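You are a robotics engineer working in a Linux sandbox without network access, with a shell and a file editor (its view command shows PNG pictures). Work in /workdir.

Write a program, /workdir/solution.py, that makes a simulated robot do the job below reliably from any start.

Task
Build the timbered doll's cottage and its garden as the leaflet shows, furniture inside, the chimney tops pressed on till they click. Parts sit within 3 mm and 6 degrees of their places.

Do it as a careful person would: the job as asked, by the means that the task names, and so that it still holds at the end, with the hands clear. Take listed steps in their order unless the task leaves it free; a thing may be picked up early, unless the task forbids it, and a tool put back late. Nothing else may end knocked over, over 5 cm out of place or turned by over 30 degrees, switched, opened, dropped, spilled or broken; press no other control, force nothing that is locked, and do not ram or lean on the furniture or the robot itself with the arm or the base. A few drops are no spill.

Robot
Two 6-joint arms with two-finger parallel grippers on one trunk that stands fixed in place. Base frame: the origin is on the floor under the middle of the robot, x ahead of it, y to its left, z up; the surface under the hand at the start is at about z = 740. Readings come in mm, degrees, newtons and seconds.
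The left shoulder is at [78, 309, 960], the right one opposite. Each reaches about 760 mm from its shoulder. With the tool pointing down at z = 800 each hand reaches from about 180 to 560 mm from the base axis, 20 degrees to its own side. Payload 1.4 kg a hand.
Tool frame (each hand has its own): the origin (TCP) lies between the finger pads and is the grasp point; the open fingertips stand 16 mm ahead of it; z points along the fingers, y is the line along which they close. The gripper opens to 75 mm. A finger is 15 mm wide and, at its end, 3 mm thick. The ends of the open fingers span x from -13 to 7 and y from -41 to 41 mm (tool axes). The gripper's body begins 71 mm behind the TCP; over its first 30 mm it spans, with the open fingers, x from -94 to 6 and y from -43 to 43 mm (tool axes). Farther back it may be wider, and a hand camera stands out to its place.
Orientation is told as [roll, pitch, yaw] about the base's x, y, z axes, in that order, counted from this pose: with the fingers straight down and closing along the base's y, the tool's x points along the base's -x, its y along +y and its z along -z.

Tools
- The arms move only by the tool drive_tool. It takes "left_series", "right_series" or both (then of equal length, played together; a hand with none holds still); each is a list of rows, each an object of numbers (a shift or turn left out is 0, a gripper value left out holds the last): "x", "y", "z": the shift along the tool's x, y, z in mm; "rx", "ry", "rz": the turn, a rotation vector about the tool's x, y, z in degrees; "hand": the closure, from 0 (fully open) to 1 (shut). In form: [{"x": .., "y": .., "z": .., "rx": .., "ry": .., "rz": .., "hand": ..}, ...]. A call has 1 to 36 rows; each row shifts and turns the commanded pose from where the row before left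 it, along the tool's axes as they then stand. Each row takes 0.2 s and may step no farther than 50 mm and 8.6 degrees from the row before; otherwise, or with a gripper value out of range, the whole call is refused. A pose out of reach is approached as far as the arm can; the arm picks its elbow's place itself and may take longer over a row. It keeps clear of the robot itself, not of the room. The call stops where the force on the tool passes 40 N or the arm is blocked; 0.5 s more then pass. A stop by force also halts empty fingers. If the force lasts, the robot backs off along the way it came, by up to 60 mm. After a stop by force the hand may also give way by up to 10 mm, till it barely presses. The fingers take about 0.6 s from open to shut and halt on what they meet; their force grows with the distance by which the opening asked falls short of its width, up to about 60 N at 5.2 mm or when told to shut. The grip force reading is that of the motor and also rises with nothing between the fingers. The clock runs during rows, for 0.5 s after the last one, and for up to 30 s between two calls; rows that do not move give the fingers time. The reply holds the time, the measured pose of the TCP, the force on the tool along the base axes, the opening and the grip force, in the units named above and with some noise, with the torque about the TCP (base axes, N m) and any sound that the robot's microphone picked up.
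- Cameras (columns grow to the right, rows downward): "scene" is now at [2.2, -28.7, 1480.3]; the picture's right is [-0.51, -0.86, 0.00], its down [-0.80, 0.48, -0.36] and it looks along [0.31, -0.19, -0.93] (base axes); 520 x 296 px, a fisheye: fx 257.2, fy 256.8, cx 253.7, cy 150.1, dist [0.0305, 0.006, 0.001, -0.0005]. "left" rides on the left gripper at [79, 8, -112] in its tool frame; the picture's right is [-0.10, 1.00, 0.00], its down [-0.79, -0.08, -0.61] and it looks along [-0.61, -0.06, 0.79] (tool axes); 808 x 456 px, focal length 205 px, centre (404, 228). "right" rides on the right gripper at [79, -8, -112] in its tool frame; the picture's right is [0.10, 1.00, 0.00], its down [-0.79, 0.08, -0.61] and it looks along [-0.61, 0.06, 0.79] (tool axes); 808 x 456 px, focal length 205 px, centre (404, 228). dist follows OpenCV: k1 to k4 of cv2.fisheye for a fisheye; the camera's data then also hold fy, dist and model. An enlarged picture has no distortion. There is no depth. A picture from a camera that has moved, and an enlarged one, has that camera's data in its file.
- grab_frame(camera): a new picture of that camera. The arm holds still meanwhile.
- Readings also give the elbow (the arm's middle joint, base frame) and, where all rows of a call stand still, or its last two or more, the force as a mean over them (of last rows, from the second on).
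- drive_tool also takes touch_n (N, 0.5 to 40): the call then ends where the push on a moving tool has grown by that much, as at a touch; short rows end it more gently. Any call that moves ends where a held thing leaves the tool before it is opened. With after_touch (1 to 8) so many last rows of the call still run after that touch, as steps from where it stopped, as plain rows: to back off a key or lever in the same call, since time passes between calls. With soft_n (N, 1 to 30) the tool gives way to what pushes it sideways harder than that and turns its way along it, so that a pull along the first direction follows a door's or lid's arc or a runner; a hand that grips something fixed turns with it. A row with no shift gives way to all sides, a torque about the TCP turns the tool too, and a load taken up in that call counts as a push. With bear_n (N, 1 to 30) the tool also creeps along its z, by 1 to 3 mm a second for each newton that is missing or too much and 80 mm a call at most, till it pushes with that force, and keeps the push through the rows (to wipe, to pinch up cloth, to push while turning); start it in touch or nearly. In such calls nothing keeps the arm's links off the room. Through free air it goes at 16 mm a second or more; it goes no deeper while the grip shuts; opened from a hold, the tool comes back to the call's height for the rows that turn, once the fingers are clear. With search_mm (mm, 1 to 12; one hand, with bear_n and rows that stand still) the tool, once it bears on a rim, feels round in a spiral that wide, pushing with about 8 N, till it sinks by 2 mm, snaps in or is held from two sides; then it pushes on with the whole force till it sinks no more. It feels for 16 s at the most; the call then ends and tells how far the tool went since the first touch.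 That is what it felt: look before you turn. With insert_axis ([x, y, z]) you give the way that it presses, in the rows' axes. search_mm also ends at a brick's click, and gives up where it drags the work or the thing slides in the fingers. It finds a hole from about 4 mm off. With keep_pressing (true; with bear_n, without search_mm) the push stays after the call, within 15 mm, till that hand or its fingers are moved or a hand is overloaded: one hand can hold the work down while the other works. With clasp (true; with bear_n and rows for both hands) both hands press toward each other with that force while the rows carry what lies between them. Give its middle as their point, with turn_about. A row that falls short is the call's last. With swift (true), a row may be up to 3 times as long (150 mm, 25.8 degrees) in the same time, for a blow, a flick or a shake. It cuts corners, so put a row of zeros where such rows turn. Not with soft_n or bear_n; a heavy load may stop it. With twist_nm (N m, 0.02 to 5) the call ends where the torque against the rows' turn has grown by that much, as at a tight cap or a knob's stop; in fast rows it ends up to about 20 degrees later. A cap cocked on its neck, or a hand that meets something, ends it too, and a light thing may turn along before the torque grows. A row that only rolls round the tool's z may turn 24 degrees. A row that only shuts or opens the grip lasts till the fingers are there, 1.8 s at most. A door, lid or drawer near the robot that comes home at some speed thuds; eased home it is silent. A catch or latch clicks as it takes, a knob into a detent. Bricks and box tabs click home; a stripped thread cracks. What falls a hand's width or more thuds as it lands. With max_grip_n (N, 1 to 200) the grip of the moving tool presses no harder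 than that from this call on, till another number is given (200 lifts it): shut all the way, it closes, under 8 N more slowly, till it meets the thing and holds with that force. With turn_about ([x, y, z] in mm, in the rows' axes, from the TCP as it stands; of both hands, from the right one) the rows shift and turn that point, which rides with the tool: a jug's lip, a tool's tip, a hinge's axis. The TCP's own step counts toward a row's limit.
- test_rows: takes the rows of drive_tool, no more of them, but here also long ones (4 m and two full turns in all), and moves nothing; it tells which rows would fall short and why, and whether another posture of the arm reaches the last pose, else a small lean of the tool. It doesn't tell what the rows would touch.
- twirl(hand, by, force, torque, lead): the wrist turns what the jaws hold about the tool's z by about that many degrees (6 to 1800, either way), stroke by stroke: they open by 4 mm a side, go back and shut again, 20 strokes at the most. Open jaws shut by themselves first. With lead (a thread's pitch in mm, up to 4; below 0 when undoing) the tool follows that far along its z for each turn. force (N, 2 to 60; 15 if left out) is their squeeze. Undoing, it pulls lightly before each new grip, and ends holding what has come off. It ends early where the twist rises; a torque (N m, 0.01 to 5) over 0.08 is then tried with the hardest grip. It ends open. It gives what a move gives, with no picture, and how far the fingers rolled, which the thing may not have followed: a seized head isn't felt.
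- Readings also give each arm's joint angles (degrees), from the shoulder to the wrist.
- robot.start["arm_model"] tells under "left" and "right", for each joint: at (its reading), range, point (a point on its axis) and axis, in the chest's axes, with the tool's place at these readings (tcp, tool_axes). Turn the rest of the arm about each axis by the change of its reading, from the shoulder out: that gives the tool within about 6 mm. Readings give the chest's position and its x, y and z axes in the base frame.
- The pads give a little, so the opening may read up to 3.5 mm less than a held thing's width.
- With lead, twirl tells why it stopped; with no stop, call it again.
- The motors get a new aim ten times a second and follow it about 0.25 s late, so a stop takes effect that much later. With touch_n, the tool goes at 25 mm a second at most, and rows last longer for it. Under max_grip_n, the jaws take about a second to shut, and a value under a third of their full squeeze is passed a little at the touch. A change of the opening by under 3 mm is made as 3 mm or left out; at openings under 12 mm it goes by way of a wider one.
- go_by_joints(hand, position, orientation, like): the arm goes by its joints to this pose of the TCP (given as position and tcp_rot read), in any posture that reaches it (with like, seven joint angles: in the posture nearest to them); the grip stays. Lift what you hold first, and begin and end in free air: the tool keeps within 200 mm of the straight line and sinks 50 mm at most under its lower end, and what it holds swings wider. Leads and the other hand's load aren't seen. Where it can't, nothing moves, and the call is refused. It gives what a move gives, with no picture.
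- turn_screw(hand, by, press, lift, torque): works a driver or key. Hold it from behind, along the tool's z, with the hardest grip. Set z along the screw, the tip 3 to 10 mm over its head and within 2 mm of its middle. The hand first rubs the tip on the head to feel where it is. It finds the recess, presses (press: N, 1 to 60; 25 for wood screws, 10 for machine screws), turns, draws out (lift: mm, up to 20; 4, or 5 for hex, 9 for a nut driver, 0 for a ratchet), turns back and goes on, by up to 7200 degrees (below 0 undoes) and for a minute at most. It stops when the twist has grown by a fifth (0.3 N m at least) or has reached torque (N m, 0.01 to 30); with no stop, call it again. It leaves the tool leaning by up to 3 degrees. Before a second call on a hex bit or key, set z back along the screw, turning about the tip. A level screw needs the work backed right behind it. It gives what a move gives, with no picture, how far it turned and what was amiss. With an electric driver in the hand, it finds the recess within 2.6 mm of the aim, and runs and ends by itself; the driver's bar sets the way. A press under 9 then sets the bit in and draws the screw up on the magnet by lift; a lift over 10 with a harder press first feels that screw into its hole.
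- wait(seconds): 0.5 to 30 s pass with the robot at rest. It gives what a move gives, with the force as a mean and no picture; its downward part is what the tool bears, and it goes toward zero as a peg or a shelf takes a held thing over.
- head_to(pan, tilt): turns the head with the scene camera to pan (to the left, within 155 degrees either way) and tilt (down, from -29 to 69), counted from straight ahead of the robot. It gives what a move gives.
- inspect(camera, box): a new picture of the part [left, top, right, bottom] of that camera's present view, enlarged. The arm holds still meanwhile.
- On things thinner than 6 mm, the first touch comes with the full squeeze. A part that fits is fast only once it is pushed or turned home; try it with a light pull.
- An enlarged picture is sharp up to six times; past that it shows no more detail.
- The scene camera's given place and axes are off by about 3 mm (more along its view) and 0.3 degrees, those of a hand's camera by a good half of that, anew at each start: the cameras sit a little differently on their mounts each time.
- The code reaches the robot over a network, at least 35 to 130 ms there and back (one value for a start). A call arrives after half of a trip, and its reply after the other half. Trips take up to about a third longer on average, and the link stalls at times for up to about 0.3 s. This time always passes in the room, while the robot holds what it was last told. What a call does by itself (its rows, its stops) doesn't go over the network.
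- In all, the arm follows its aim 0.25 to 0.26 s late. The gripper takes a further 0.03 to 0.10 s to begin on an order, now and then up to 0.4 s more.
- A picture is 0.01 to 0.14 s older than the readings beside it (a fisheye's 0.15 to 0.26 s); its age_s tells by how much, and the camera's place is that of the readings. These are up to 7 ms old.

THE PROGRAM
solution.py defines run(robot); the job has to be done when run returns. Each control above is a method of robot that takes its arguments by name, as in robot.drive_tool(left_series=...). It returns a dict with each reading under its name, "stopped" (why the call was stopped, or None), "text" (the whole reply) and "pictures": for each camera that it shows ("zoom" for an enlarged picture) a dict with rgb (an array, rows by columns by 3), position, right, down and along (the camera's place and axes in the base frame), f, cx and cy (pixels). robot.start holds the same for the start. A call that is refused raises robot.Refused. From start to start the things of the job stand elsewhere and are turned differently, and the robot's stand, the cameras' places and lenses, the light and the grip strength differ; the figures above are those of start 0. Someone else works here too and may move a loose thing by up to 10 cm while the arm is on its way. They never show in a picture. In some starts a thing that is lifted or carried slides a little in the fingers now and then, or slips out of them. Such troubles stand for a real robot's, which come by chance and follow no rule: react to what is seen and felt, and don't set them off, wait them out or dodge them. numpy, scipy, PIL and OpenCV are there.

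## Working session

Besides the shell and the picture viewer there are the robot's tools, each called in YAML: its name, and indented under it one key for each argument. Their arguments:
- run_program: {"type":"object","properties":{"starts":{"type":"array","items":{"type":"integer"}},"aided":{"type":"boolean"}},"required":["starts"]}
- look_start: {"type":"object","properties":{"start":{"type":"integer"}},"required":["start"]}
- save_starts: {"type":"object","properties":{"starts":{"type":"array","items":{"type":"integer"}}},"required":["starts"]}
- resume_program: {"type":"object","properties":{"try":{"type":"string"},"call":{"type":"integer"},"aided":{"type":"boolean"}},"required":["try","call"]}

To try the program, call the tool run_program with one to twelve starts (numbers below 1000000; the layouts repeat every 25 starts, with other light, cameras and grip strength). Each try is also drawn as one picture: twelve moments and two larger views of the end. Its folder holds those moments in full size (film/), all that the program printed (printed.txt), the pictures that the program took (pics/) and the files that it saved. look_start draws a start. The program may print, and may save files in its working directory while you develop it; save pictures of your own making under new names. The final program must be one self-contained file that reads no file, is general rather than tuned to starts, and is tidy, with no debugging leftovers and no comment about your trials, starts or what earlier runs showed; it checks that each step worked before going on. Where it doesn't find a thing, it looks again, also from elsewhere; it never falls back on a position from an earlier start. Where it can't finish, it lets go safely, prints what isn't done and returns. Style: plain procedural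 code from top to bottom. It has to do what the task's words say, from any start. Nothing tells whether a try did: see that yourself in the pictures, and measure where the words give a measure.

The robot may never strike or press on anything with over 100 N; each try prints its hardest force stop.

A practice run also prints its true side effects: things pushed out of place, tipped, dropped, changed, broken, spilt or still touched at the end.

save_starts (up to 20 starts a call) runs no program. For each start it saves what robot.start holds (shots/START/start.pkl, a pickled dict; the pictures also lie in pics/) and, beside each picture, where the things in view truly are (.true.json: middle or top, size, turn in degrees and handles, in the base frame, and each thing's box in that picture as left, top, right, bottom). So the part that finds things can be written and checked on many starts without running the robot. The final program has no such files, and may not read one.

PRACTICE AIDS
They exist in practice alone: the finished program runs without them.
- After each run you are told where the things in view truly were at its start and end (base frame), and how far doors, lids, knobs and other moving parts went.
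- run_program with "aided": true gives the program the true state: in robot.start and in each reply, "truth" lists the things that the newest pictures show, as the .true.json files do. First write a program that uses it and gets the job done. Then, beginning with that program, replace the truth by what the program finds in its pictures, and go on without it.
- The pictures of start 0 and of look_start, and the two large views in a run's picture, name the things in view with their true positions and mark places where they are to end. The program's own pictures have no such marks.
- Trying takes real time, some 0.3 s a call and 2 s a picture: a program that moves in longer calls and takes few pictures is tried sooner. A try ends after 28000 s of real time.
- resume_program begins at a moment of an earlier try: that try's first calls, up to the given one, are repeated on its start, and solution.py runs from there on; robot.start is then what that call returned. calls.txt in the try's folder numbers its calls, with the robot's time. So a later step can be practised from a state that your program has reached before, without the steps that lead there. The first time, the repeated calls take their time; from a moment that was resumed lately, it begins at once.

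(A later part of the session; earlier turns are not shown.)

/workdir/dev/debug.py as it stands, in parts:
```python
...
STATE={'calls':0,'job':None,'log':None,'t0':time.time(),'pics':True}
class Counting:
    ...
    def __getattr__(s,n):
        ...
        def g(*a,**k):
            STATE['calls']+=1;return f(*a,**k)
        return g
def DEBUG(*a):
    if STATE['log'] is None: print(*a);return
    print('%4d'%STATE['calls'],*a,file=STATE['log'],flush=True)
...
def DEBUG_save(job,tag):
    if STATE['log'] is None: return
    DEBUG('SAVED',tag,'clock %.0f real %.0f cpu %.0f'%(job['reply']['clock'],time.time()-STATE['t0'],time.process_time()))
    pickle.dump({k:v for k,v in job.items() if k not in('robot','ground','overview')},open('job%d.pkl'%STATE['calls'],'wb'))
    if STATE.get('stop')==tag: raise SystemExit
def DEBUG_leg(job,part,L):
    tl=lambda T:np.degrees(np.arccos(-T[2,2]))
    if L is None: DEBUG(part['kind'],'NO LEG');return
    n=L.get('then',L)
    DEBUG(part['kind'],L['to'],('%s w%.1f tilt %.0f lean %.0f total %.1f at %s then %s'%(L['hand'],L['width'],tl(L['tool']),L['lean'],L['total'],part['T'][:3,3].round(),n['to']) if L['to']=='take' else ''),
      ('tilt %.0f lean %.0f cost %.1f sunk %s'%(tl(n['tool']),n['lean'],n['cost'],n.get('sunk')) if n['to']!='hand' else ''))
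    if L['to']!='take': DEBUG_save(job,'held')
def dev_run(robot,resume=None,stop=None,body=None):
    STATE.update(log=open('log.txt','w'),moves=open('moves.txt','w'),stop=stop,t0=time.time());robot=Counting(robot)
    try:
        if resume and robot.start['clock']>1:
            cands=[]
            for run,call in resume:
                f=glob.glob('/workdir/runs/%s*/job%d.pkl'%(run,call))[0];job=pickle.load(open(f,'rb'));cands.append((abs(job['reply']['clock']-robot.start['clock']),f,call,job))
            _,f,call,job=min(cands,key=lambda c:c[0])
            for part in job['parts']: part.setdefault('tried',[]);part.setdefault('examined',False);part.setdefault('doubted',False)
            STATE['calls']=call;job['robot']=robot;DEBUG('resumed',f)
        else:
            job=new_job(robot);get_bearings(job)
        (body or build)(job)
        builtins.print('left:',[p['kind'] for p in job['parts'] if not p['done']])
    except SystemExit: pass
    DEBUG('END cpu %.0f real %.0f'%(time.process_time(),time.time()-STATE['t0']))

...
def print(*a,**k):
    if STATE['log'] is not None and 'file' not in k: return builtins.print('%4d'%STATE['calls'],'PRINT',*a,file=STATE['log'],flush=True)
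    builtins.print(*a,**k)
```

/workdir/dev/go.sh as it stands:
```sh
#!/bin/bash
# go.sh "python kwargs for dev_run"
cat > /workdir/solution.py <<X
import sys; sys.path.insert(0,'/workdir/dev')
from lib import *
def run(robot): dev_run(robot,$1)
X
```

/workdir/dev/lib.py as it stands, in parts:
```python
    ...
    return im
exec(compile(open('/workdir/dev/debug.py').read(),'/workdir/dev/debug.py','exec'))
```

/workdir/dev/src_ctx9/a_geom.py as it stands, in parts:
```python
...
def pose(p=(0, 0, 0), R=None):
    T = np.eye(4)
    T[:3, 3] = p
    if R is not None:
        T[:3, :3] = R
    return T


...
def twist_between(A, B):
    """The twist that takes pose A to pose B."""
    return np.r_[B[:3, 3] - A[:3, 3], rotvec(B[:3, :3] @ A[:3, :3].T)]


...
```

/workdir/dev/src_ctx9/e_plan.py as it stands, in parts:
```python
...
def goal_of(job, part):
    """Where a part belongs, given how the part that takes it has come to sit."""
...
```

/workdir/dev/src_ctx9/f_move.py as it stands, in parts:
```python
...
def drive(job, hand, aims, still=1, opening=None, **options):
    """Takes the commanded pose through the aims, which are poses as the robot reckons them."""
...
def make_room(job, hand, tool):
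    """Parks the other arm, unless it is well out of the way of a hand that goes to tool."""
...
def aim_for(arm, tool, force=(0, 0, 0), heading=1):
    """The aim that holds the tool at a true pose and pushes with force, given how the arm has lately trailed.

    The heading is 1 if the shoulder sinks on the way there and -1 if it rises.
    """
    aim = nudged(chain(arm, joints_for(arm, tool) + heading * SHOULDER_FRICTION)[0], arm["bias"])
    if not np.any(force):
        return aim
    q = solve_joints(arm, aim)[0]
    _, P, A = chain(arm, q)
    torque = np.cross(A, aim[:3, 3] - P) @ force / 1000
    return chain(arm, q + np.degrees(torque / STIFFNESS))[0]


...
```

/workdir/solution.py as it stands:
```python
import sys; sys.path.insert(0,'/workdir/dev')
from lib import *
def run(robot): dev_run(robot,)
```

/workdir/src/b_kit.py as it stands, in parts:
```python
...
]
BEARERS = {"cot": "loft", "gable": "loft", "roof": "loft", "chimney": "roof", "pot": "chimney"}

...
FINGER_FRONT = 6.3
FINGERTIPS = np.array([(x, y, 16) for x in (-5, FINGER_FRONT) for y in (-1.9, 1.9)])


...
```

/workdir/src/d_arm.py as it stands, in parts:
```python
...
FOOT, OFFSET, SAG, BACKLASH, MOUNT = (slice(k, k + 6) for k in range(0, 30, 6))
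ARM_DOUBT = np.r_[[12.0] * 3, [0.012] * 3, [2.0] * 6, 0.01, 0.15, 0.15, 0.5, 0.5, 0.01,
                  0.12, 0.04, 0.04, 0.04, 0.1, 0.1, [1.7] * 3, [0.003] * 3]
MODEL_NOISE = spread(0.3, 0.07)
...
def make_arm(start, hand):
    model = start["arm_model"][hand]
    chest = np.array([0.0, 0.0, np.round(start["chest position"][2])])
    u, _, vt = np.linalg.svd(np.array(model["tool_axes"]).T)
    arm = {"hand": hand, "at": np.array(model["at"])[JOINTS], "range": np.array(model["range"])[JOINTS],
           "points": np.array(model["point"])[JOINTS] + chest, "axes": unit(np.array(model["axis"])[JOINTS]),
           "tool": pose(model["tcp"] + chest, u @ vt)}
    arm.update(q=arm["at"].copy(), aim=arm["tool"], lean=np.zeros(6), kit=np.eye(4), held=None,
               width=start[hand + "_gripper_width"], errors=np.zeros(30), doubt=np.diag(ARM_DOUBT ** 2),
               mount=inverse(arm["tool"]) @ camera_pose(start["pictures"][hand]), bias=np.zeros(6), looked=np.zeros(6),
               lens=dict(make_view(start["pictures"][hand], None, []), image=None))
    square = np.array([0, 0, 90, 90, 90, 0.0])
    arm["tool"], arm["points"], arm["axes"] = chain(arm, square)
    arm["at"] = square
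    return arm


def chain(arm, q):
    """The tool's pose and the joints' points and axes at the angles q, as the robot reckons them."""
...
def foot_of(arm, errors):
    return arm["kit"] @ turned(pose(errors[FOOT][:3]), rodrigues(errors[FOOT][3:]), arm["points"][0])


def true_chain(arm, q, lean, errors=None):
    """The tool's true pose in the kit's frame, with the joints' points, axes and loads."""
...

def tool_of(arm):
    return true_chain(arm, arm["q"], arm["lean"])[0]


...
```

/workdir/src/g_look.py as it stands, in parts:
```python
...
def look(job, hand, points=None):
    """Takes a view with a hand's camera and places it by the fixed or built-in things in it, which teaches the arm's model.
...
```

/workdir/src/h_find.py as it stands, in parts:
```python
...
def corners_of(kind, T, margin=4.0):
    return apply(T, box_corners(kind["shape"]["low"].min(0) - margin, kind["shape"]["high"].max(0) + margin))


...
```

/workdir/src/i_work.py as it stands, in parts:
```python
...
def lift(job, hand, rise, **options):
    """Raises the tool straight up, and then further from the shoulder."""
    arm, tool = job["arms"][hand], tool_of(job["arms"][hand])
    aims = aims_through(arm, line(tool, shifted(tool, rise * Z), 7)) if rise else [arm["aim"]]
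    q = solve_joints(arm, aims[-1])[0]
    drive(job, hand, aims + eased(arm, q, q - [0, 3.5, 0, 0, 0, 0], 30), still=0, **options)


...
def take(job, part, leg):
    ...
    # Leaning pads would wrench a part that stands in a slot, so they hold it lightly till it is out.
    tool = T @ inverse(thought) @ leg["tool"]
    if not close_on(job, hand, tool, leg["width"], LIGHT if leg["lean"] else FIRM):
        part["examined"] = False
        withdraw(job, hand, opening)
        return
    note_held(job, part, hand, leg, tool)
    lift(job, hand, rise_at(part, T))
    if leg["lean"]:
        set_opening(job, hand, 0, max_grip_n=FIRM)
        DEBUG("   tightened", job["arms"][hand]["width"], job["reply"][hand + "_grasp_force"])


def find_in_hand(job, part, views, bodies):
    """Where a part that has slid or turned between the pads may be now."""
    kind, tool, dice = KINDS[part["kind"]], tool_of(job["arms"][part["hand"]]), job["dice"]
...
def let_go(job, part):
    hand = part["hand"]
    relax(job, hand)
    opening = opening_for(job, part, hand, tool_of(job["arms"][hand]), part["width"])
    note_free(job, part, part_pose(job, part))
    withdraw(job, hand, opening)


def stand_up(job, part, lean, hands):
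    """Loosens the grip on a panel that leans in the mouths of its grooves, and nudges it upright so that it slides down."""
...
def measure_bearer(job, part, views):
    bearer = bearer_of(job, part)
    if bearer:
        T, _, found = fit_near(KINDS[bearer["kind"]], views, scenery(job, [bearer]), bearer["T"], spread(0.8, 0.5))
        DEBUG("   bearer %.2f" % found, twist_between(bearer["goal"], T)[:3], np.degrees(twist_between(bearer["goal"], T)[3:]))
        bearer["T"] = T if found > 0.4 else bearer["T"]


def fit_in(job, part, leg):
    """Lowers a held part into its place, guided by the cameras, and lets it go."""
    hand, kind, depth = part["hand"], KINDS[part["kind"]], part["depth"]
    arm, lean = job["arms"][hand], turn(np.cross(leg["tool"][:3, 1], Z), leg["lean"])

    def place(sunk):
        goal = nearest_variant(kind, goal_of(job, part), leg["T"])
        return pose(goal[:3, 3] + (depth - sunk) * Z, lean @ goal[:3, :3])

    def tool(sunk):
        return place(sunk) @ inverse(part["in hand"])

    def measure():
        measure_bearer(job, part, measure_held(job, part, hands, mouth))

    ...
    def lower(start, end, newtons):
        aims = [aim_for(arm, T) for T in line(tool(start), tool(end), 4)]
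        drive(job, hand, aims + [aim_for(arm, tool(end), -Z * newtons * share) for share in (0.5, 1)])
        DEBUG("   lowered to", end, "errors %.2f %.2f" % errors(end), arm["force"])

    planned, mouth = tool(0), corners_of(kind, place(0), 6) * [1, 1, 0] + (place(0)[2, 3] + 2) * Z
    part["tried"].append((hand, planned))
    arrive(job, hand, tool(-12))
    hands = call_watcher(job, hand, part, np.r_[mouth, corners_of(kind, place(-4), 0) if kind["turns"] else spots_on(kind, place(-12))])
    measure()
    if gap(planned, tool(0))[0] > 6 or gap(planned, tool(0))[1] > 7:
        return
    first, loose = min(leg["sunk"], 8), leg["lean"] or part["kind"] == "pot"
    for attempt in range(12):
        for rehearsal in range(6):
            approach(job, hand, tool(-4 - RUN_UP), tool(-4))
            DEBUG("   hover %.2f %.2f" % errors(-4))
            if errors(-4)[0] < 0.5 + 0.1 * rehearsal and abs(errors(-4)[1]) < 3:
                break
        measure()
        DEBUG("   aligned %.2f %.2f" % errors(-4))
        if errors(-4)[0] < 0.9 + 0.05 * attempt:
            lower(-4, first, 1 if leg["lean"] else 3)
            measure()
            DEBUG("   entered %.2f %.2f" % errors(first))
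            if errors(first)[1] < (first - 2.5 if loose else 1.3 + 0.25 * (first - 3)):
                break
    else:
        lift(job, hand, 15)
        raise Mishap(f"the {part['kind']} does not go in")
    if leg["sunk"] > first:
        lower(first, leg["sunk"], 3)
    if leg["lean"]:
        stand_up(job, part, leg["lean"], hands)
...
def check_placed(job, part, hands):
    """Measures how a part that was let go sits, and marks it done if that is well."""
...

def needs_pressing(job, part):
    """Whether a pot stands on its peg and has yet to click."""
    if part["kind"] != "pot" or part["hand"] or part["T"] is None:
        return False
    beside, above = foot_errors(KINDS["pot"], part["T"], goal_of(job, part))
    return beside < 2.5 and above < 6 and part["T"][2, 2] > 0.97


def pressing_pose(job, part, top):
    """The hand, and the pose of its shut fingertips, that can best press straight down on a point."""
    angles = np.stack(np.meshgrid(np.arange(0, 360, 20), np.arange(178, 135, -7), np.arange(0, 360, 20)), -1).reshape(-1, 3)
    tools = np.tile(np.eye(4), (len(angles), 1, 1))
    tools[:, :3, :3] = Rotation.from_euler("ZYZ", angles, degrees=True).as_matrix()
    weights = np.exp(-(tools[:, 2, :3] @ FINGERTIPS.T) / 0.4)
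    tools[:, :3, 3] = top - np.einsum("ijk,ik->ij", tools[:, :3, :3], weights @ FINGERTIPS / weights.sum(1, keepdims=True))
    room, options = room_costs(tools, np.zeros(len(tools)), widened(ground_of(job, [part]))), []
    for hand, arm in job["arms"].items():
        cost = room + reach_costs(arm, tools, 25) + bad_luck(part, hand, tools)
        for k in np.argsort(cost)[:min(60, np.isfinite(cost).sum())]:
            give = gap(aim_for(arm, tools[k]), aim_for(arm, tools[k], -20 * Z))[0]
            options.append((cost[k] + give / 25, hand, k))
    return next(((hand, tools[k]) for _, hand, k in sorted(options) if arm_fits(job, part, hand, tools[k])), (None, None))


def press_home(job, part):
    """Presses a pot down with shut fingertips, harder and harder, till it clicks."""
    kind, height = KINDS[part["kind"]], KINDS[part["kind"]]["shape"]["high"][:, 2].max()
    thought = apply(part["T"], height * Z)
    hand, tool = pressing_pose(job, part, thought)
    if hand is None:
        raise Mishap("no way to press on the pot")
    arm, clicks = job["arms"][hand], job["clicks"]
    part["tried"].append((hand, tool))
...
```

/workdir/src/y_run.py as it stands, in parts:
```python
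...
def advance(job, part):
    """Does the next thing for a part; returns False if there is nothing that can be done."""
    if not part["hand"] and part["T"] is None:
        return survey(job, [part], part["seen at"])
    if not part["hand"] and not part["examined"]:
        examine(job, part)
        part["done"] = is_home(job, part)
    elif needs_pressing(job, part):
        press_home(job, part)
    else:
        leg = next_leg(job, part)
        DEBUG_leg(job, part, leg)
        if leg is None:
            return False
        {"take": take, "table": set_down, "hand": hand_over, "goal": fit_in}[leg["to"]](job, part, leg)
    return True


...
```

```bash
cd /workdir && sed -n 200,380p src/e_route.py; sed -n 1,60p src/e_plan.py; cat dev/ed.py
```

```text
def resting_places(job, kind, ground, rests):
    """Free places on the mat or beside it where a part can be put down in one of the rests."""
    dice, count = job["dice"], 2500
    middle = (job["arms"]["left"]["kit"] @ [380, 0, 0, 1])[:2]
    spots = dice.uniform((MAT_BOX[0], -520), (MAT_BOX[1], 520), (count, 2))
    on_mat = ground.ravel()[cells_of(spots)] > TABLE_Z / 2
    poses = np.array([flat_pose(*spot, TABLE_Z * (not high), dice.uniform(0, 360)) @ rests[dice.integers(len(rests))]
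                      for spot, high in zip(spots, on_mat)])
    cells = cells_of(spread_out(poses, kind["skin"][::1 + len(kind["skin"]) // 300]))
    room = np.where(on_mat, *(cv2.distanceTransform(np.uint8(np.abs(ground - level) < 0.5), cv2.DIST_L2, 3).ravel()[cells].min(1)
                              for level in (0, TABLE_Z)))
    order = np.argsort(np.linalg.norm(spots - middle, axis=1) / 12 - np.minimum(room, 30) + dice.uniform(0, 12, count))
    return poses[order[room[order] > 6][:70]]


def handover_costs(kind, grips):
    """For each pair of grips, what speaks against two hands having them at once, and the part's turn between them."""
    turns = np.array([flat_pose(0, 0, 0, angle) for angle in kind["turns"] or (0, 90, 180, 270)])
    between = np.linalg.inv(grips["G"])[:, None, None] @ turns[None, None] @ grips["G"][None, :, None]
    room = np.full(between.shape[:3], -1.0)
    a, b, c = np.nonzero(between[..., 2, 2] < 0.5)
    for some in np.array_split(np.arange(len(a)), len(a) // 2000 + 1):
        points = HAND_OUTLINE + np.sign(HAND_OUTLINE[:, 1:2]) * (grips["width"][b[some], None, None] / 2) * Y
        room[a[some], b[some], c[some]] = hand_distance(spread_out(between[a[some], b[some], c[some]], points),
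                                                        grips["width"][a[some], None], 6).min(1)
    room = np.minimum(room, room.transpose(1, 0, 2)[..., -np.arange(len(turns))])
    cost = np.where(room > 3, np.clip((9 - room) / 4, 0, None) ** 2, np.inf)
    return cost.min(2), turns[cost.argmin(2)]


def meeting_pose(job, giver, given, taken, width):
    """A pose in the air at which a part can pass from one grip to another that is so wide, or None."""
    arms = job["arms"][giver], job["arms"][other_hand(giver)]
    poses = np.tile(np.eye(4), (4000, 1, 1))
    poses[:, :3, :3] = Rotation.from_quat(job["dice"].normal(size=(len(poses), 4))).as_matrix()
    poses[:, :3, 3] = apply(arms[0]["kit"], job["dice"].uniform((330, -120, 930), (480, 120, 1050), (len(poses), 3)))
    cost = sum(rough_joints(arm, poses @ backed(G, back))[1] / 2 + (poses @ G)[:, 2, 2] / 2
               for arm, G in zip(arms, (given, taken)) for back in (0, STAND_OFF))
    arounds = [surroundings(job, arm["hand"], other_arm=False) for arm in arms]
    for k in np.argsort(cost)[:25]:
        if np.isfinite(cost[k]):
            q = [joints_for(arm, poses[k] @ G) for arm, G in zip(arms, (given, taken))]
            giving, waiting = arm_bodies(arms[0], q[0]), joints_for(arms[1], poses[k] @ backed(taken, STAND_OFF))
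            if (all(arm_clearance(arm, around, angles, 30, 30) >= 25 for arm, around, angles in zip(arms, arounds, q))
                    and arm_clearance(arms[1], obstacles(giving[3:]), q[1], 30, 20) >= 15
                    and arm_clearance(arms[1], arounds[1], waiting, width + 12, 20) >= 15
                    and arm_clearance(arms[1], obstacles(giving), waiting, width + 12, 20) >= 8):
                return poses[k]
    return None


def some_of(grips, k):
    return {name: column[k] for name, column in grips.items()}


def held_grip(part):
    return {"G": inverse(part["in hand"])[None], "width": np.array([part["width"]]), "cost": np.zeros(1), "pad": part["pad"][None]}


def rise_at(part, T):
    """How far a part at T has to be lifted to be well free."""
    return 12 + (part["depth"] if gap(T, part["goal"])[0] < part["depth"] + 5 else 13)


def arm_fits(job, part, hand, tool):
    """Whether the arm's links are clear with its tool there."""
    arm = job["arms"][hand]
    T, P, A, _ = true_chain(arm, joints_for(arm, tool), np.zeros(6))
    around = surroundings(job, hand, [part], other_arm=False)
    return all(clearance(around, apply(L, link), 15) > 12 for L, link in zip(link_poses(T, P, A), LINK_SKINS))


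def bad_luck(part, hand, tools):
    """What speaks against tool poses that are like those which have been tried before."""
    cost = np.zeros(len(tools))
    for tried_hand, tried in part["tried"]:
        unlike = np.linalg.norm(tools[:, :3, 3] - tried[:3, 3], axis=1) / 15 + np.linalg.norm(tools[:, :3, :3] - tried[:3, :3], axis=(1, 2))
        cost += 1.5 * np.clip(1 - unlike, 0, 1) * (tried_hand == hand)
    return cost


def next_leg(job, part):
    """The best next thing to do with a part: to "take" it, or else to bring it to the "goal", "table" or other "hand"."""
    for thorough in (False, True, True, True):
        leg = plan_route(job, part, thorough)
        if leg:
            return leg
        if thorough and not part["hand"] and not KINDS[part["kind"]]["turns"]:
            part["T"] = part["T"] @ flat_pose(0, 0, 0, 5)
    return None


def plan_route(job, part, thorough):
    """The first leg of the cheapest route. Changes of grip are weighed if they promise much, or if asked to be thorough."""
    kind, arms = KINDS[part["kind"]], [job["arms"][hand] for hand in HANDS]
    ground = ground_of(job, [part])
    grounds, grips = widened(ground), grips_of(kind)

    def at_goal(grips):
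        return [goal_stances(job, part, arm, grips, grounds) for arm in arms]

    if part["hand"]:
        held = held_grip(part)
        ends = at_goal(held)
        h = HANDS.index(part["hand"])
        if ends[h]["cost"][0] < part["expected"] + 2 and arm_fits(job, part, HANDS[h], ends[h]["tool"][0]):
            return dict(some_of(ends[h], 0), to="goal")
        grips = {name: np.concatenate([held[name], grips[name]]) for name in grips}
        start = np.full((2, len(grips["G"])), np.inf)
        start[h, 0] = 0
    else:
        picks = [stances(arm, grips, variants(kind, part["T"]), rise_at(part, part["T"]), grounds, LEANS) for arm in arms]
        # A light grip with leaning pads lifts a part straight only from over its middle.
        askew = np.linalg.norm((grips["pad"] - kind["middle"]) @ part["T"][:2, :3].T, axis=1) / 4
        start = grips["cost"] + [pick["cost"] + askew * (pick["lean"] != 0) + bad_luck(part, hand, pick["tool"])
                                 for hand, pick in zip(HANDS, picks)]
    ends = at_goal(grips)
    end = np.array([stance["cost"] for stance in ends])
    places, table, pair, few = [], np.zeros((0,) + end.shape), np.zeros((0, 0)), np.zeros(0, int)
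    if np.isinf(start).all():
        return None
    if thorough or not (start + end).min() < start.min() + (end + grips["cost"]).min() + TABLE_COST:
        noise = job["dice"].exponential(1.5, end.shape[1])
        ranked = [np.argsort(cost + noise)[:np.isfinite(cost).sum()] for cost in [*start, *(end + grips["cost"])]]
        many, few = (np.unique(np.concatenate([order[:count] for order in ranked])) for count in (200, 45))
        rests = [rest for rest in rests_of(kind, 0.25) if rest[2, 3] + kind["middle"] @ rest[2, :3] > 4]
        places = resting_places(job, kind, ground, rests) if rests else []
        table = np.full((len(places),) + end.shape, np.inf)
        for m, place in enumerate(places):
            for h, arm in enumerate(arms):
                table[m, h, many] = stances(arm, some_of(grips, many), variants(kind, place)[::1 + 2 * (not kind["turns"])], 40)["cost"]
        pair, pair_turns = handover_costs(kind, some_of(grips, few))
    checked = {}
    for _ in range(400):
        to_go = end
        for _ in range(2):
            onward = to_go + grips["cost"]
            by_table = table + (table + onward).min((1, 2), keepdims=True) + TABLE_COST
            by_hand = np.full(end.shape + (len(few),), np.inf)
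            by_hand[:, few] = pair + onward[::-1, None, few] + HANDOVER_COST
            options = np.array([end, by_table.min(0, initial=np.inf), by_hand.min(2, initial=np.inf)])
            to_go = options.min(0)
        h, g = np.unravel_index((start + to_go).argmin(), end.shape)
        if np.isinf(start[h, g] + to_go[h, g]):
            break
        way = options[:, h, g].argmin()
        if way == 0:
            leg = dict(some_of(ends[h], g), to="goal")
            if not arm_fits(job, part, HANDS[h], leg["tool"]):
                end[h, g] = np.inf
                continue
        elif way == 1:
            m = by_table[:, h, g].argmin()
            if m not in checked:
                checked[m] = [stances(arm, some_of(grips, many), variants(kind, places[m]), 40, grounds) for arm in arms]
                table[m][:, many] = [stance["cost"] for stance in checked[m]]
                continue
            leg = dict(some_of(checked[m][h], np.searchsorted(many, g)), to="table")
            if not arm_fits(job, part, HANDS[h], leg["tool"]):
                table[m, h, g] = np.inf
                continue
        else:
            a, b = np.searchsorted(few, g), by_hand[h, g].argmin()
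            leg = dict(some_of(grips, few[b]), to="hand", turn=pair_turns[a, b], expected=end[1 - h, few[b]])
            leg["T"] = meeting_pose(job, HANDS[h], grips["G"][g], leg["turn"] @ leg["G"], leg["width"])
            if leg["T"] is None:
                pair[a, b] = np.inf
                continue
        if part["hand"]:
            return leg
        if arm_fits(job, part, HANDS[h], picks[h]["tool"][g]):
            return {**some_of(picks[h], g), **some_of(grips, g), "to": "take", "hand": HANDS[h], "then": leg,
                    "total": start[h, g] + to_go[h, g], "expected": end[h, g] if way == 0 else -np.inf}
        start[h, g] = np.inf
    return None


# ---------------------------------------------------------------------------
# Planning: clearances, paths and grips
# ---------------------------------------------------------------------------

TRAVEL_ROOM = 14.0  # what a travelling arm keeps clear, as it trails its command
LEVERS = np.radians([700, 700, 480, 300, 230, 170.0])  # millimetres per degree of each joint, at the most


def other_hand(hand):
    return HANDS[1 - HANDS.index(hand)]


def link_poses(T, points, axes):
    ends = [points[1], points[2], points[3], apply(T, WRIST)]
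    along = [unit(b - a) for a, b in zip(ends, ends[1:])]
    return [pose(a, np.column_stack([np.cross(axes[2], z), axes[2], z])) for a, z in zip(ends, along)]


def finger_poses(T, width):
    return [T @ pose((0, side * max(width, 0) / 2, 0)) for side in (-1, 1)]


def arm_bodies(arm, q=None):
    T, P, A, _ = true_chain(arm, arm["q"] if q is None else q, arm["lean"])
    return ([(PALM_MASK, T)] + list(zip(FINGER_MASKS, finger_poses(T, arm["width"])))
            + list(zip(LINK_MASKS, link_poses(T, P, A))))


def part_pose(job, part):
    return tool_of(job["arms"][part["hand"]]) @ part["in hand"] if part["hand"] else part["T"]


def goal_of(job, part):
    """Where a part belongs, given how the part that takes it has come to sit."""
    if part["kind"] not in BEARERS:
        return part["goal"]
    bearer = bearer_of(job, part)
    nominal = min(variants(KINDS[bearer["kind"]], bearer["goal"]), key=lambda T: gap(T, bearer["T"])[1])
    return bearer["T"] @ inverse(nominal) @ part["goal"]


def bearer_of(job, part):
    return next((other for other in job["parts"] if other["kind"] == BEARERS.get(part["kind"])), None)


def part_bodies(job, without=()):
    """The parts that are known to be somewhere; those that are built in come first."""
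    return [(KINDS[part["kind"]]["shape"], part_pose(job, part)) for part in sorted(job["parts"], key=lambda part: not part["done"])
            if (part["hand"] or part["T"] is not None) and not any(part is other for other in without)]


def obstacles(bodies):
    """The planes and bounding boxes of all solids of bodies, in the kit's frame."""
    planes, low, high = [], [], []
    for form, T in bodies:
        planes.append(form["planes"] @ inverse(T))
        middle, half = apply(T, (form["low"] + form["high"]) / 2), (form["high"] - form["low"]) / 2 @ np.abs(T[:3, :3].T)
        low.append(middle - half)
def sub(f,a,b):
    f='/workdir/src/'+f.removesuffix('.py')+'.py';s=open(f).read();assert s.count(a)==1,(f,s.count(a),a);open(f,'w').write(s.replace(a,b))
def fn(f,name,new):
    """replace a whole top-level function (new may hold several, or be empty)"""
    import re
    f='/workdir/src/'+f.removesuffix('.py')+'.py';s=open(f).read();a=s.index('\ndef %s('%name)+1;m=re.search(r'\n\n\n(?=\S)',s[a:]);b=a+m.end() if m else len(s)
    new=new.strip('\n');open(f,'w').write(s[:a]+(new+('\n\n\n' if m else '\n') if new else '')+s[b:])
```

```bash
cd /workdir && cp -r src dev/src_ctx10 && cat > dev/t.py <<'E'
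import sys;sys.path.insert(0,'/workdir/dev');from ed import *
sub('d_arm','''ARM_DOUBT = np.r_[[12.0] * 3, [0.012] * 3, [2.0] * 6, 0.01, 0.15, 0.15, 0.5, 0.5, 0.01,
                  0.12, 0.04, 0.04, 0.04, 0.1, 0.1, [1.7] * 3, [0.003] * 3]''',
'''ARM_GUESS = np.r_[[0] * 12, 0, 0.04, 0.03, 0.35, 0.7, 0, 0.15, 0.04, 0.02, 0, 0.05, 0.04, [0] * 6]
ARM_DOUBT = np.r_[[12.0] * 3, [0.012] * 3, [2.0] * 6, 0.01, 0.03, 0.04, 0.15, 0.25, 0.01,
                  0.06, 0.03, 0.03, 0.03, 0.05, 0.05, [1.7] * 3, [0.003] * 3]''')
sub('d_arm','errors=np.zeros(30)','errors=ARM_GUESS.copy()')
sub('d_arm','''def tool_of(arm):
    return true_chain(arm, arm["q"], arm["lean"])[0]
''','''def torques(arm, q, force):
    T, P, A = chain(arm, q)
    return np.cross(A, T[:3, 3] - P) @ force / 1000


def tool_of(arm, force=None):
    """The tool's true pose. If it pushes with a force, the joints give behind their motors."""
    give = 0 if force is None else arm["errors"][SAG] * torques(arm, arm["q"], force)
    return true_chain(arm, arm["q"] - give, arm["lean"])[0]
''')
sub('f_move','''    _, P, A = chain(arm, q)
    torque = np.cross(A, aim[:3, 3] - P) @ force / 1000
    return chain(arm, q + np.degrees(torque / STIFFNESS))[0]
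''','''    return chain(arm, q + torques(arm, q, force) * (np.degrees(1 / STIFFNESS) + arm["errors"][SAG]))[0]
''')
fn('i_work','needs_pressing','')
fn('i_work','pressing_pose','')
fn('i_work','press_home','')
sub('i_work','''def fit_in(job, part, leg):''','''def bear_down(job, hand, tool, newtons):
    """Pushes straight down at a true pose, and steers against any sideways drift; returns the tool's error."""
    arm = job["arms"][hand]
    drive(job, hand, [aim_for(arm, tool, -Z * newtons)])
    error = twist_between(tool_of(arm, -Z * newtons), tool)[:3]
    arm["bias"][:2] += 0.8 * error[:2]
    DEBUG("   pressed", newtons, -error, "bias", arm["bias"][:2], "F", arm["force"], "turn", np.degrees(twist_between(tool, tool_of(arm, -Z * newtons))[3:]), job["clicks"])
    return error


def press_home(job, hand, tool):
    """Presses a held pot down its peg, harder and harder till it clicks, and eases off again."""
    arm, clicks = job["arms"][hand], job["clicks"]
    make_room(job, hand, foot_of(arm, arm["errors"]) @ aim_for(arm, tool, -25 * Z))
    try:
        for newtons in range(4, 32, 2):
            error = bear_down(job, hand, tool, newtons)
            if job["clicks"] > clicks or np.linalg.norm(error[:2]) > 5 or error[2] > 8:
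                break
        for newtons in [*range(newtons - 3, 3, -3), 3, 2, 2]:
            bear_down(job, hand, tool, newtons)
    except Mishap as mishap:
        print(f"pressing the pot: {mishap}")


def fit_in(job, part, leg):''')
sub('i_work','''    first, loose = min(leg["sunk"], 8), leg["lean"] or part["kind"] == "pot"
''','''    first, loose, clicks = min(leg["sunk"], 8), leg["lean"] or part["kind"] == "pot", job["clicks"]
''')
sub('i_work','''            lower(-4, first, 1 if leg["lean"] else 3)
            measure()
''','''            lower(-4, first, 1 if leg["lean"] else 3)
            if part["kind"] != "pot":
                measure()
''')
sub('i_work','''    if leg["lean"]:
        stand_up(job, part, leg["lean"], hands)
    else:
        let_go(job, part)
    check_placed(job, part, hands)
    lift(job, hand, 0)
''','''    if part["kind"] == "pot" and job["clicks"] == clicks:
        press_home(job, hand, tool(depth))
    if leg["lean"]:
        stand_up(job, part, leg["lean"], hands)
    else:
        let_go(job, part)
    if part["kind"] == "pot" and job["clicks"] > clicks:
        part.update({"T": goal_of(job, part), "done": True})
        measure_bearer(job, part, [look(job, watcher, corners_of(kind, part["T"], 30)) for watcher in hands])
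        part["T"] = goal_of(job, part)
    else:
        check_placed(job, part, hands)
    lift(job, hand, 0)
''')
sub('y_run','''    elif needs_pressing(job, part):
        press_home(job, part)
''','')
sub('b_kit','''"roof": "loft", ''','')
sub('b_kit','''FINGERTIPS = np.array([(x, y, 16) for x in (-5, FINGER_FRONT) for y in (-1.9, 1.9)])
''','')
E
python3 dev/t.py && python3 dev/names.py
python3 - <<'E'
s=open('/workdir/dev/debug.py').read()
s=s.replace("STATE['calls']+=1;return f(*a,**k)","STATE['calls']+=1\n            if STATE['calls']>STATE.get('limit',1600): DEBUG('LIMIT');raise SystemExit\n            return f(*a,**k)")
s=s.replace("def dev_run(robot,resume=None,stop=None,body=None):\n    STATE.update(","def dev_run(robot,resume=None,stop=None,body=None,limit=1600):\n    STATE.update(limit=limit,")
s=s.replace("f=glob.glob('/workdir/runs/%s*/job%d.pkl'%(run,call))[0]","f=glob.glob('/workdir/runs/%s/job%d.pkl'%(run if '_' in run else run+'*',call))[0]")
open('/workdir/dev/debug.py','w').write(s)
E
dev/go.sh "resume=[('044_start15',871)],stop='barrel',limit=1100"; sed -n 868,873p runs/044_start15/calls.txt | cut -c1-150
```

```text
unused set()
868 1583.7 s drive_tool
869 1585.7 s drive_tool
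870 1586.7 s drive_tool
871 1588.6 s drive_tool
872 1596.6 s drive_tool
873 1597.9 s drive_tool
```

resume_program:
  try: "044_start15"
  call: 871

```text
start 15: the program ran to its end; ended at 1693 s after 40 calls; force stops 0; side effects: cottage pot a is still touched; picture: runs/045_start15/film.png
truly, at the start (base frame, mm): long wall panel middle [578.0, 202.0, 778.0], turned -90.0 degrees; red door panel middle [526.0, 290.0, 778.0], turned -90.0 degrees; side wall panel middle [474.0, 170.0, 778.0], turned -90.0 degrees; window panel middle [474.0, 290.0, 778.0], turned -90.0 degrees; side wall panel middle [526.0, 170.0, 778.0], turned -90.0 degrees; window panel middle [422.0, 152.0, 778.0], turned -90.0 degrees; brick fireplace middle [343.0, 340.0, 772.0], turned 82.0 degrees; stair flight middle [500.0, 211.0, 773.0], turned 95.0 degrees; loft floor middle [342.0, 205.0, 763.0], turned -90.0 degrees; gable panel middle [418.0, -245.0, 774.0], turned -90.0 degrees; gable panel middle [470.0, -245.0, 774.0], turned -90.0 degrees; attic cot middle [372.0, -365.0, 757.0], turned -5.0 degrees; slate roof middle [613.0, -334.0, 788.0], turned -11.0 degrees; chimney stack middle [373.0, -179.0, 764.0], turned -139.0 degrees; picket fence middle [388.0, 25.0, 763.0], turned -90.0 degrees; picket fence middle [388.0, -85.0, 763.0], turned -90.0 degrees
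truly, at the end (base frame, mm): red door panel middle [504.0, -30.0, 792.0], turned -91.0 degrees; side wall panel middle [544.0, -100.0, 792.0], turned 0.0 degrees; window panel middle [504.0, -75.0, 792.0], turned -90.0 degrees; window panel middle [504.0, 15.0, 792.0], turned -90.0 degrees; loft floor middle [544.0, -30.0, 835.0], turned -90.0 degrees; gable panel middle [544.0, -100.0, 851.0], turned 180.0 degrees; slate roof middle [545.0, -31.0, 860.0], turned -90.0 degrees; chimney stack middle [545.0, -79.0, 906.0], turned -92.0 degrees; picket fence middle [388.0, 25.0, 763.0], turned -90.0 degrees; picket fence middle [388.0, -85.0, 763.0], turned -90.0 degrees; tiny apple tree middle [352.0, -17.0, 760.0], turned 178.0 degrees; rain butt middle [388.0, 86.0, 761.0], turned 90.0 degrees; chimney top middle [199.0, -420.0, 970.0], turned 101.0 degrees; chimney top middle [396.0, -298.0, 755.0], turned 32.0 degrees
left: ['pot', 'pot', 'barrel', 'tree', 'fence', 'fence']
```

```bash
cd /workdir; cut -c1-200 runs/045_start15/log.txt
```

```text
 871 resumed /workdir/runs/044_start15/job871.pkl
 871 SAVED surveyed clock 1589 real 0 cpu 2
 871 SAVED stair clock 1589 real 0 cpu 2
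 871 SAVED fireplace clock 1589 real 0 cpu 2
 871 SAVED long wall clock 1589 real 0 cpu 2
 871 SAVED side wall clock 1589 real 0 cpu 2
 871 SAVED side wall clock 1589 real 0 cpu 2
 871 SAVED door clock 1589 real 0 cpu 2
 871 SAVED window clock 1589 real 0 cpu 2
 871 SAVED window clock 1589 real 0 cpu 2
 871 SAVED loft clock 1589 real 0 cpu 2
 871 SAVED cot clock 1589 real 0 cpu 2
 871 SAVED gable clock 1589 real 0 cpu 2
 871 SAVED gable clock 1589 real 0 cpu 2
 871 SAVED roof clock 1589 real 0 cpu 2
 871 SAVED chimney clock 1589 real 0 cpu 2
 871 pot goal  tilt 89 lean 0 cost 8.0 sunk 7
 871 SAVED held clock 1589 real 1 cpu 3
 879    held 0.90 ['0.56', '0.95'] [ 0.57  0.23 -1.47] [-0.54 -0.65  0.01] sd [0.16 0.17 0.14]
 879    bearer 0.73 [ 0.29 -1.65  0.33] [  0.61  -0.03 179.1 ]
 880    hover 0.62 -2.94
 881    hover 0.25 0.90
 883    held 0.87 ['0.61', '0.95'] [-0.23  0.23  0.86] [ 0.05 -0.11  0.02] sd [0.15 0.16 0.14]
 883    bearer 0.74 [ 0.35 -1.62  0.41] [  0.38  -0.11 179.11]
 883    aligned 0.15 1.67
 884    lowered to 7 errors 1.24 0.82 [ 0.5 -0.6  4.5]
 884    entered 1.24 0.82
 885    pressed 4 [0.24 1.08 2.59] bias [1.05 4.87] F [ 0.4 -0.7  4.6] turn [-1.22 -1.09  0.15] 0
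 886    pressed 6 [0.3  0.57 3.3 ] bias [0.82 4.42] F [-1.3  0.2  6.6] turn [-1.43 -1.23  0.12] 0
 887    pressed 8 [0.15 0.34 3.67] bias [0.7  4.15] F [-0.6  0.1  7.4] turn [-1.94 -1.8   0.09] 0
 888    REPLY left stopped in row 2 (left hand): the arm was blocked; the commanded pose is now the measured one ['stopped in row 2 (left hand): the arm was blocked; the commanded pose is now the meas
 888 PRINT pressing the pot: the left arm was stopped: stopped in row 2 (left hand): the arm was blocked; the commanded pose is now the measured one
 894    placed 0.67 off 1.16 angle 0.48 [ 0.9  -1.25  1.46]
 895 pot take right w12.0 tilt 30 lean 0 total 5.4 at [  1. -39. 166.] then goal tilt 30 lean 0 cost 1.7 sunk 7
 901    last look 0.71 [-0.45 -0.67  0.59] [ 0.01 -0.18 -1.07]
 903    close_on [2.17 1.29 2.93] [ 0.1  -0.31 -0.04]
 904    close_on [1.61 0.49 0.68] [-0.04 -0.18  0.18]
 905    close_on [-0.45 -0.43  1.04] [-0.04 -0.15  0.14]
 906    grip 10.8 12 57.6
 907 pot NO LEG
 907 pot NO LEG
 907 pot NO LEG
 907 pot NO LEG
 907 pot NO LEG
 911 END cpu 52 real 107
```

```bash
cd /workdir && cat > dev/t.py <<'E'
import sys;sys.path.insert(0,'/workdir/dev');from ed import *
fn('i_work','bear_down','''
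def bear_down(job, hand, tool, newtons):
    """Pushes straight down at a true pose, and steers against any drift; returns the tool's error.

    What the joints give behind their motors shows as a sinking that the tool does not share.
    """
    arm = job["arms"][hand]
    drive(job, hand, [aim_for(arm, tool, -Z * newtons)], still=0)
    give = twist_between(tool_of(arm), tool_of(arm, -Z * newtons))
    error = twist_between(tool_of(arm), tool)
    error -= np.clip((error[2] + 1) / give[2], 0, 1) * give
    arm["bias"] += error * [0.8, 0.8, 0, 0.5, 0.5, 0.5]
    DEBUG("   pressed", newtons, -error[:3], np.degrees(-error[3:]), "give", give[:3], "bias", arm["bias"][:2], "F", arm["force"], job["clicks"])
    return error
''')
E
python3 dev/t.py && python3 dev/names.py
python3 - <<'E'
s=open('/workdir/dev/debug.py').read()
s=s.replace("if L is None: DEBUG(part['kind'],'NO LEG');return","if L is None: DEBUG(part['kind'],'NO LEG');DEBUG_save(job,'held');return")
s=s.replace("    if STATE['log'] is None: return\n    DEBUG('SAVED'","    if STATE['log'] is None or (tag!='held' and STATE['calls']==STATE.get('first')): return\n    DEBUG('SAVED'")
s=s.replace("STATE['calls']=call;job['robot']=robot","STATE['calls']=STATE['first']=call;job['robot']=robot")
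open('/workdir/dev/debug.py','w').write(s)
E
grep -n "first" dev/*.py | grep -v "^dev/debug" | head; dev/go.sh "resume=[('044_start15',871)],stop='pot',limit=930"
```

```text
unused set()
dev/looks.py:6:    jobs={int(os.path.basename(f)[3:-4]):f for f in glob.glob(run+'/job*.pkl')};first=pickle.load(open(jobs[min(jobs)],'rb'))
dev/looks.py:10:    arms=first['arms'];out=[]
dev/looks.py:22:    pickle.dump((first['arms'],out),open(run+'/looks.pkl','wb'))
```

resume_program:
  try: "044_start15"
  call: 871

```text
start 15: the program ran to its end; ended at 1690 s after 59 calls; force stops 0; side effects: cottage pot a is still touched; picture: runs/046_start15/film.png
truly, at the start (base frame, mm): long wall panel middle [578.0, 202.0, 778.0], turned -90.0 degrees; red door panel middle [526.0, 290.0, 778.0], turned -90.0 degrees; side wall panel middle [474.0, 170.0, 778.0], turned -90.0 degrees; window panel middle [474.0, 290.0, 778.0], turned -90.0 degrees; side wall panel middle [526.0, 170.0, 778.0], turned -90.0 degrees; window panel middle [422.0, 152.0, 778.0], turned -90.0 degrees; brick fireplace middle [343.0, 340.0, 772.0], turned 82.0 degrees; stair flight middle [500.0, 211.0, 773.0], turned 95.0 degrees; loft floor middle [342.0, 205.0, 763.0], turned -90.0 degrees; gable panel middle [418.0, -245.0, 774.0], turned -90.0 degrees; gable panel middle [470.0, -245.0, 774.0], turned -90.0 degrees; attic cot middle [372.0, -365.0, 757.0], turned -5.0 degrees; slate roof middle [613.0, -334.0, 788.0], turned -11.0 degrees; chimney stack middle [373.0, -179.0, 764.0], turned -139.0 degrees; picket fence middle [388.0, 25.0, 763.0], turned -90.0 degrees; picket fence middle [388.0, -85.0, 763.0], turned -90.0 degrees
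truly, at the end (base frame, mm): red door panel middle [504.0, -30.0, 792.0], turned -91.0 degrees; side wall panel middle [544.0, -100.0, 792.0], turned 0.0 degrees; window panel middle [504.0, -75.0, 792.0], turned -90.0 degrees; window panel middle [504.0, 15.0, 792.0], turned -90.0 degrees; loft floor middle [544.0, -30.0, 835.0], turned -90.0 degrees; slate roof middle [545.0, -31.0, 860.0], turned -90.0 degrees; chimney stack middle [544.0, -79.0, 906.0], turned -89.0 degrees; picket fence middle [388.0, 25.0, 763.0], turned -90.0 degrees; picket fence middle [388.0, -85.0, 763.0], turned -90.0 degrees; tiny apple tree middle [352.0, -17.0, 760.0], turned 178.0 degrees; rain butt middle [388.0, 86.0, 761.0], turned 90.0 degrees; chimney top middle [546.0, -70.0, 933.0], turned 162.0 degrees; cottage base middle [516.0, -30.0, 787.0], turned -90.0 degrees; brown project board middle [450.0, -30.0, 751.0], turned -90.0 degrees; cottage leaflet middle [756.0, 8.0, 873.0], turned -87.0 degrees
```

```bash
cd /workdir; cut -c1-200 runs/046_start15/log.txt
```

```text
 871 resumed /workdir/runs/044_start15/job871.pkl
 871 pot goal  tilt 89 lean 0 cost 8.0 sunk 7
 871 SAVED held clock 1589 real 1 cpu 2
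 879    held 0.90 ['0.62', '0.89'] [ 0.63  0.23 -1.35] [-0.46 -0.7   0.02] sd [0.16 0.16 0.14]
 879    bearer 0.77 [ 0.36 -1.7   0.3 ] [  0.61   0.03 179.13]
 880    hover 0.40 -1.72
 882    held 0.88 ['0.58', '0.84'] [-0.35 -0.21  0.12] [-0.14 -0.08 -0.01] sd [0.16 0.17 0.14]
 882    bearer 0.73 [ 0.48 -1.69  0.4 ] [  0.17  -0.07 179.15]
 882    aligned 0.48 -1.71
 883    lowered to 7 errors 1.36 0.49 [-0.5 -1.   3.2]
 883    entered 1.36 0.49
 884    pressed 4 [-0.79  0.8   1.  ] [-0.86 -0.61 -0.02] give [ 0.35 -0.38  2.44] bias [1.41 4.77] F [ 0.3 -0.3  4.7] 0
 885    pressed 6 [-0.88  0.81  1.  ] [-0.96 -0.72 -0.03] give [ 0.53 -0.56  3.66] bias [2.12 4.13] F [0.6 0.1 5.9] 0
 886    pressed 8 [-0.64  0.28  1.  ] [-0.93 -0.7  -0.06] give [ 0.71 -0.75  4.88] bias [2.63 3.9 ] F [-3.3  2.3  7.8] 0
 887    REPLY left stopped in row 1 (left hand): the arm was blocked; the commanded pose is now the measured one ['stopped in row 1 (left hand): the arm was blocked; the commanded pose is now the meas
 887 PRINT pressing the pot: the left arm was stopped: stopped in row 1 (left hand): the arm was blocked; the commanded pose is now the measured one
 893    placed 0.68 off 1.47 angle 0.43 [ 1.22 -0.85  1.47]
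 894 pot take right w12.0 tilt 30 lean 0 total 5.4 at [  1. -39. 166.] then goal tilt 30 lean 0 cost 1.7 sunk 7
 900    last look 0.71 [-0.03 -0.92  0.18] [ 0.08 -0.24 -0.06]
 902    close_on [0.15 1.16 2.62] [ 0.39 -0.43  0.12]
 903    close_on [-0.31 -1.22 -0.64] [-0.02  0.24  0.09]
 904    grip 10.6 12 58.6
 905 pot goal  tilt 30 lean 0 cost 3.1 sunk 7
 905 SAVED held clock 1647 real 47 cpu 11
 911    held 0.65 ['0.66', '0.42'] [ 1.67  0.22 -0.85] [0.21 0.59 0.06] sd [0.2  0.17 0.16]
 911    bearer 0.49 [ 1.17 -1.08  0.03] [ -0.19  -0.43 179.1 ]
 912    hover 1.01 -7.25
 913    hover 1.68 -2.82
 914    hover 1.16 5.53
 915    hover 0.96 -4.27
 916    hover 1.07 -0.28
 917    hover 0.61 -2.02
 919    held 0.80 ['0.37', '0.26'] [-0.78  0.42  0.62] [-0.    0.08  0.02] sd [0.2  0.16 0.16]
 919    bearer 0.50 [ 0.3  -1.13  0.62] [  0.9   -0.11 179.96]
 919    aligned 0.99 -1.96
 920    hover 1.33 5.58
 921    hover 1.61 -0.02
 922    hover 1.55 -1.42
 923    hover 1.56 4.33
 924    hover 0.67 -1.01
 926    held 0.68 ['0.47', '0.39'] [ 0.03  0.08 -0.16] [-0.12  0.07  0.08] sd [0.19 0.16 0.16]
 926    bearer 0.54 [ 0.15 -0.64  0.86] [  -1.25    0.01 -179.6 ]
 926    aligned 0.99 -1.40
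 927    hover 0.74 -2.90
 928    hover 1.48 -0.78
 929    hover 0.73 2.14
 930    hover 1.02 -0.93
 931 LIMIT
 931 END cpu 16 real 78
```

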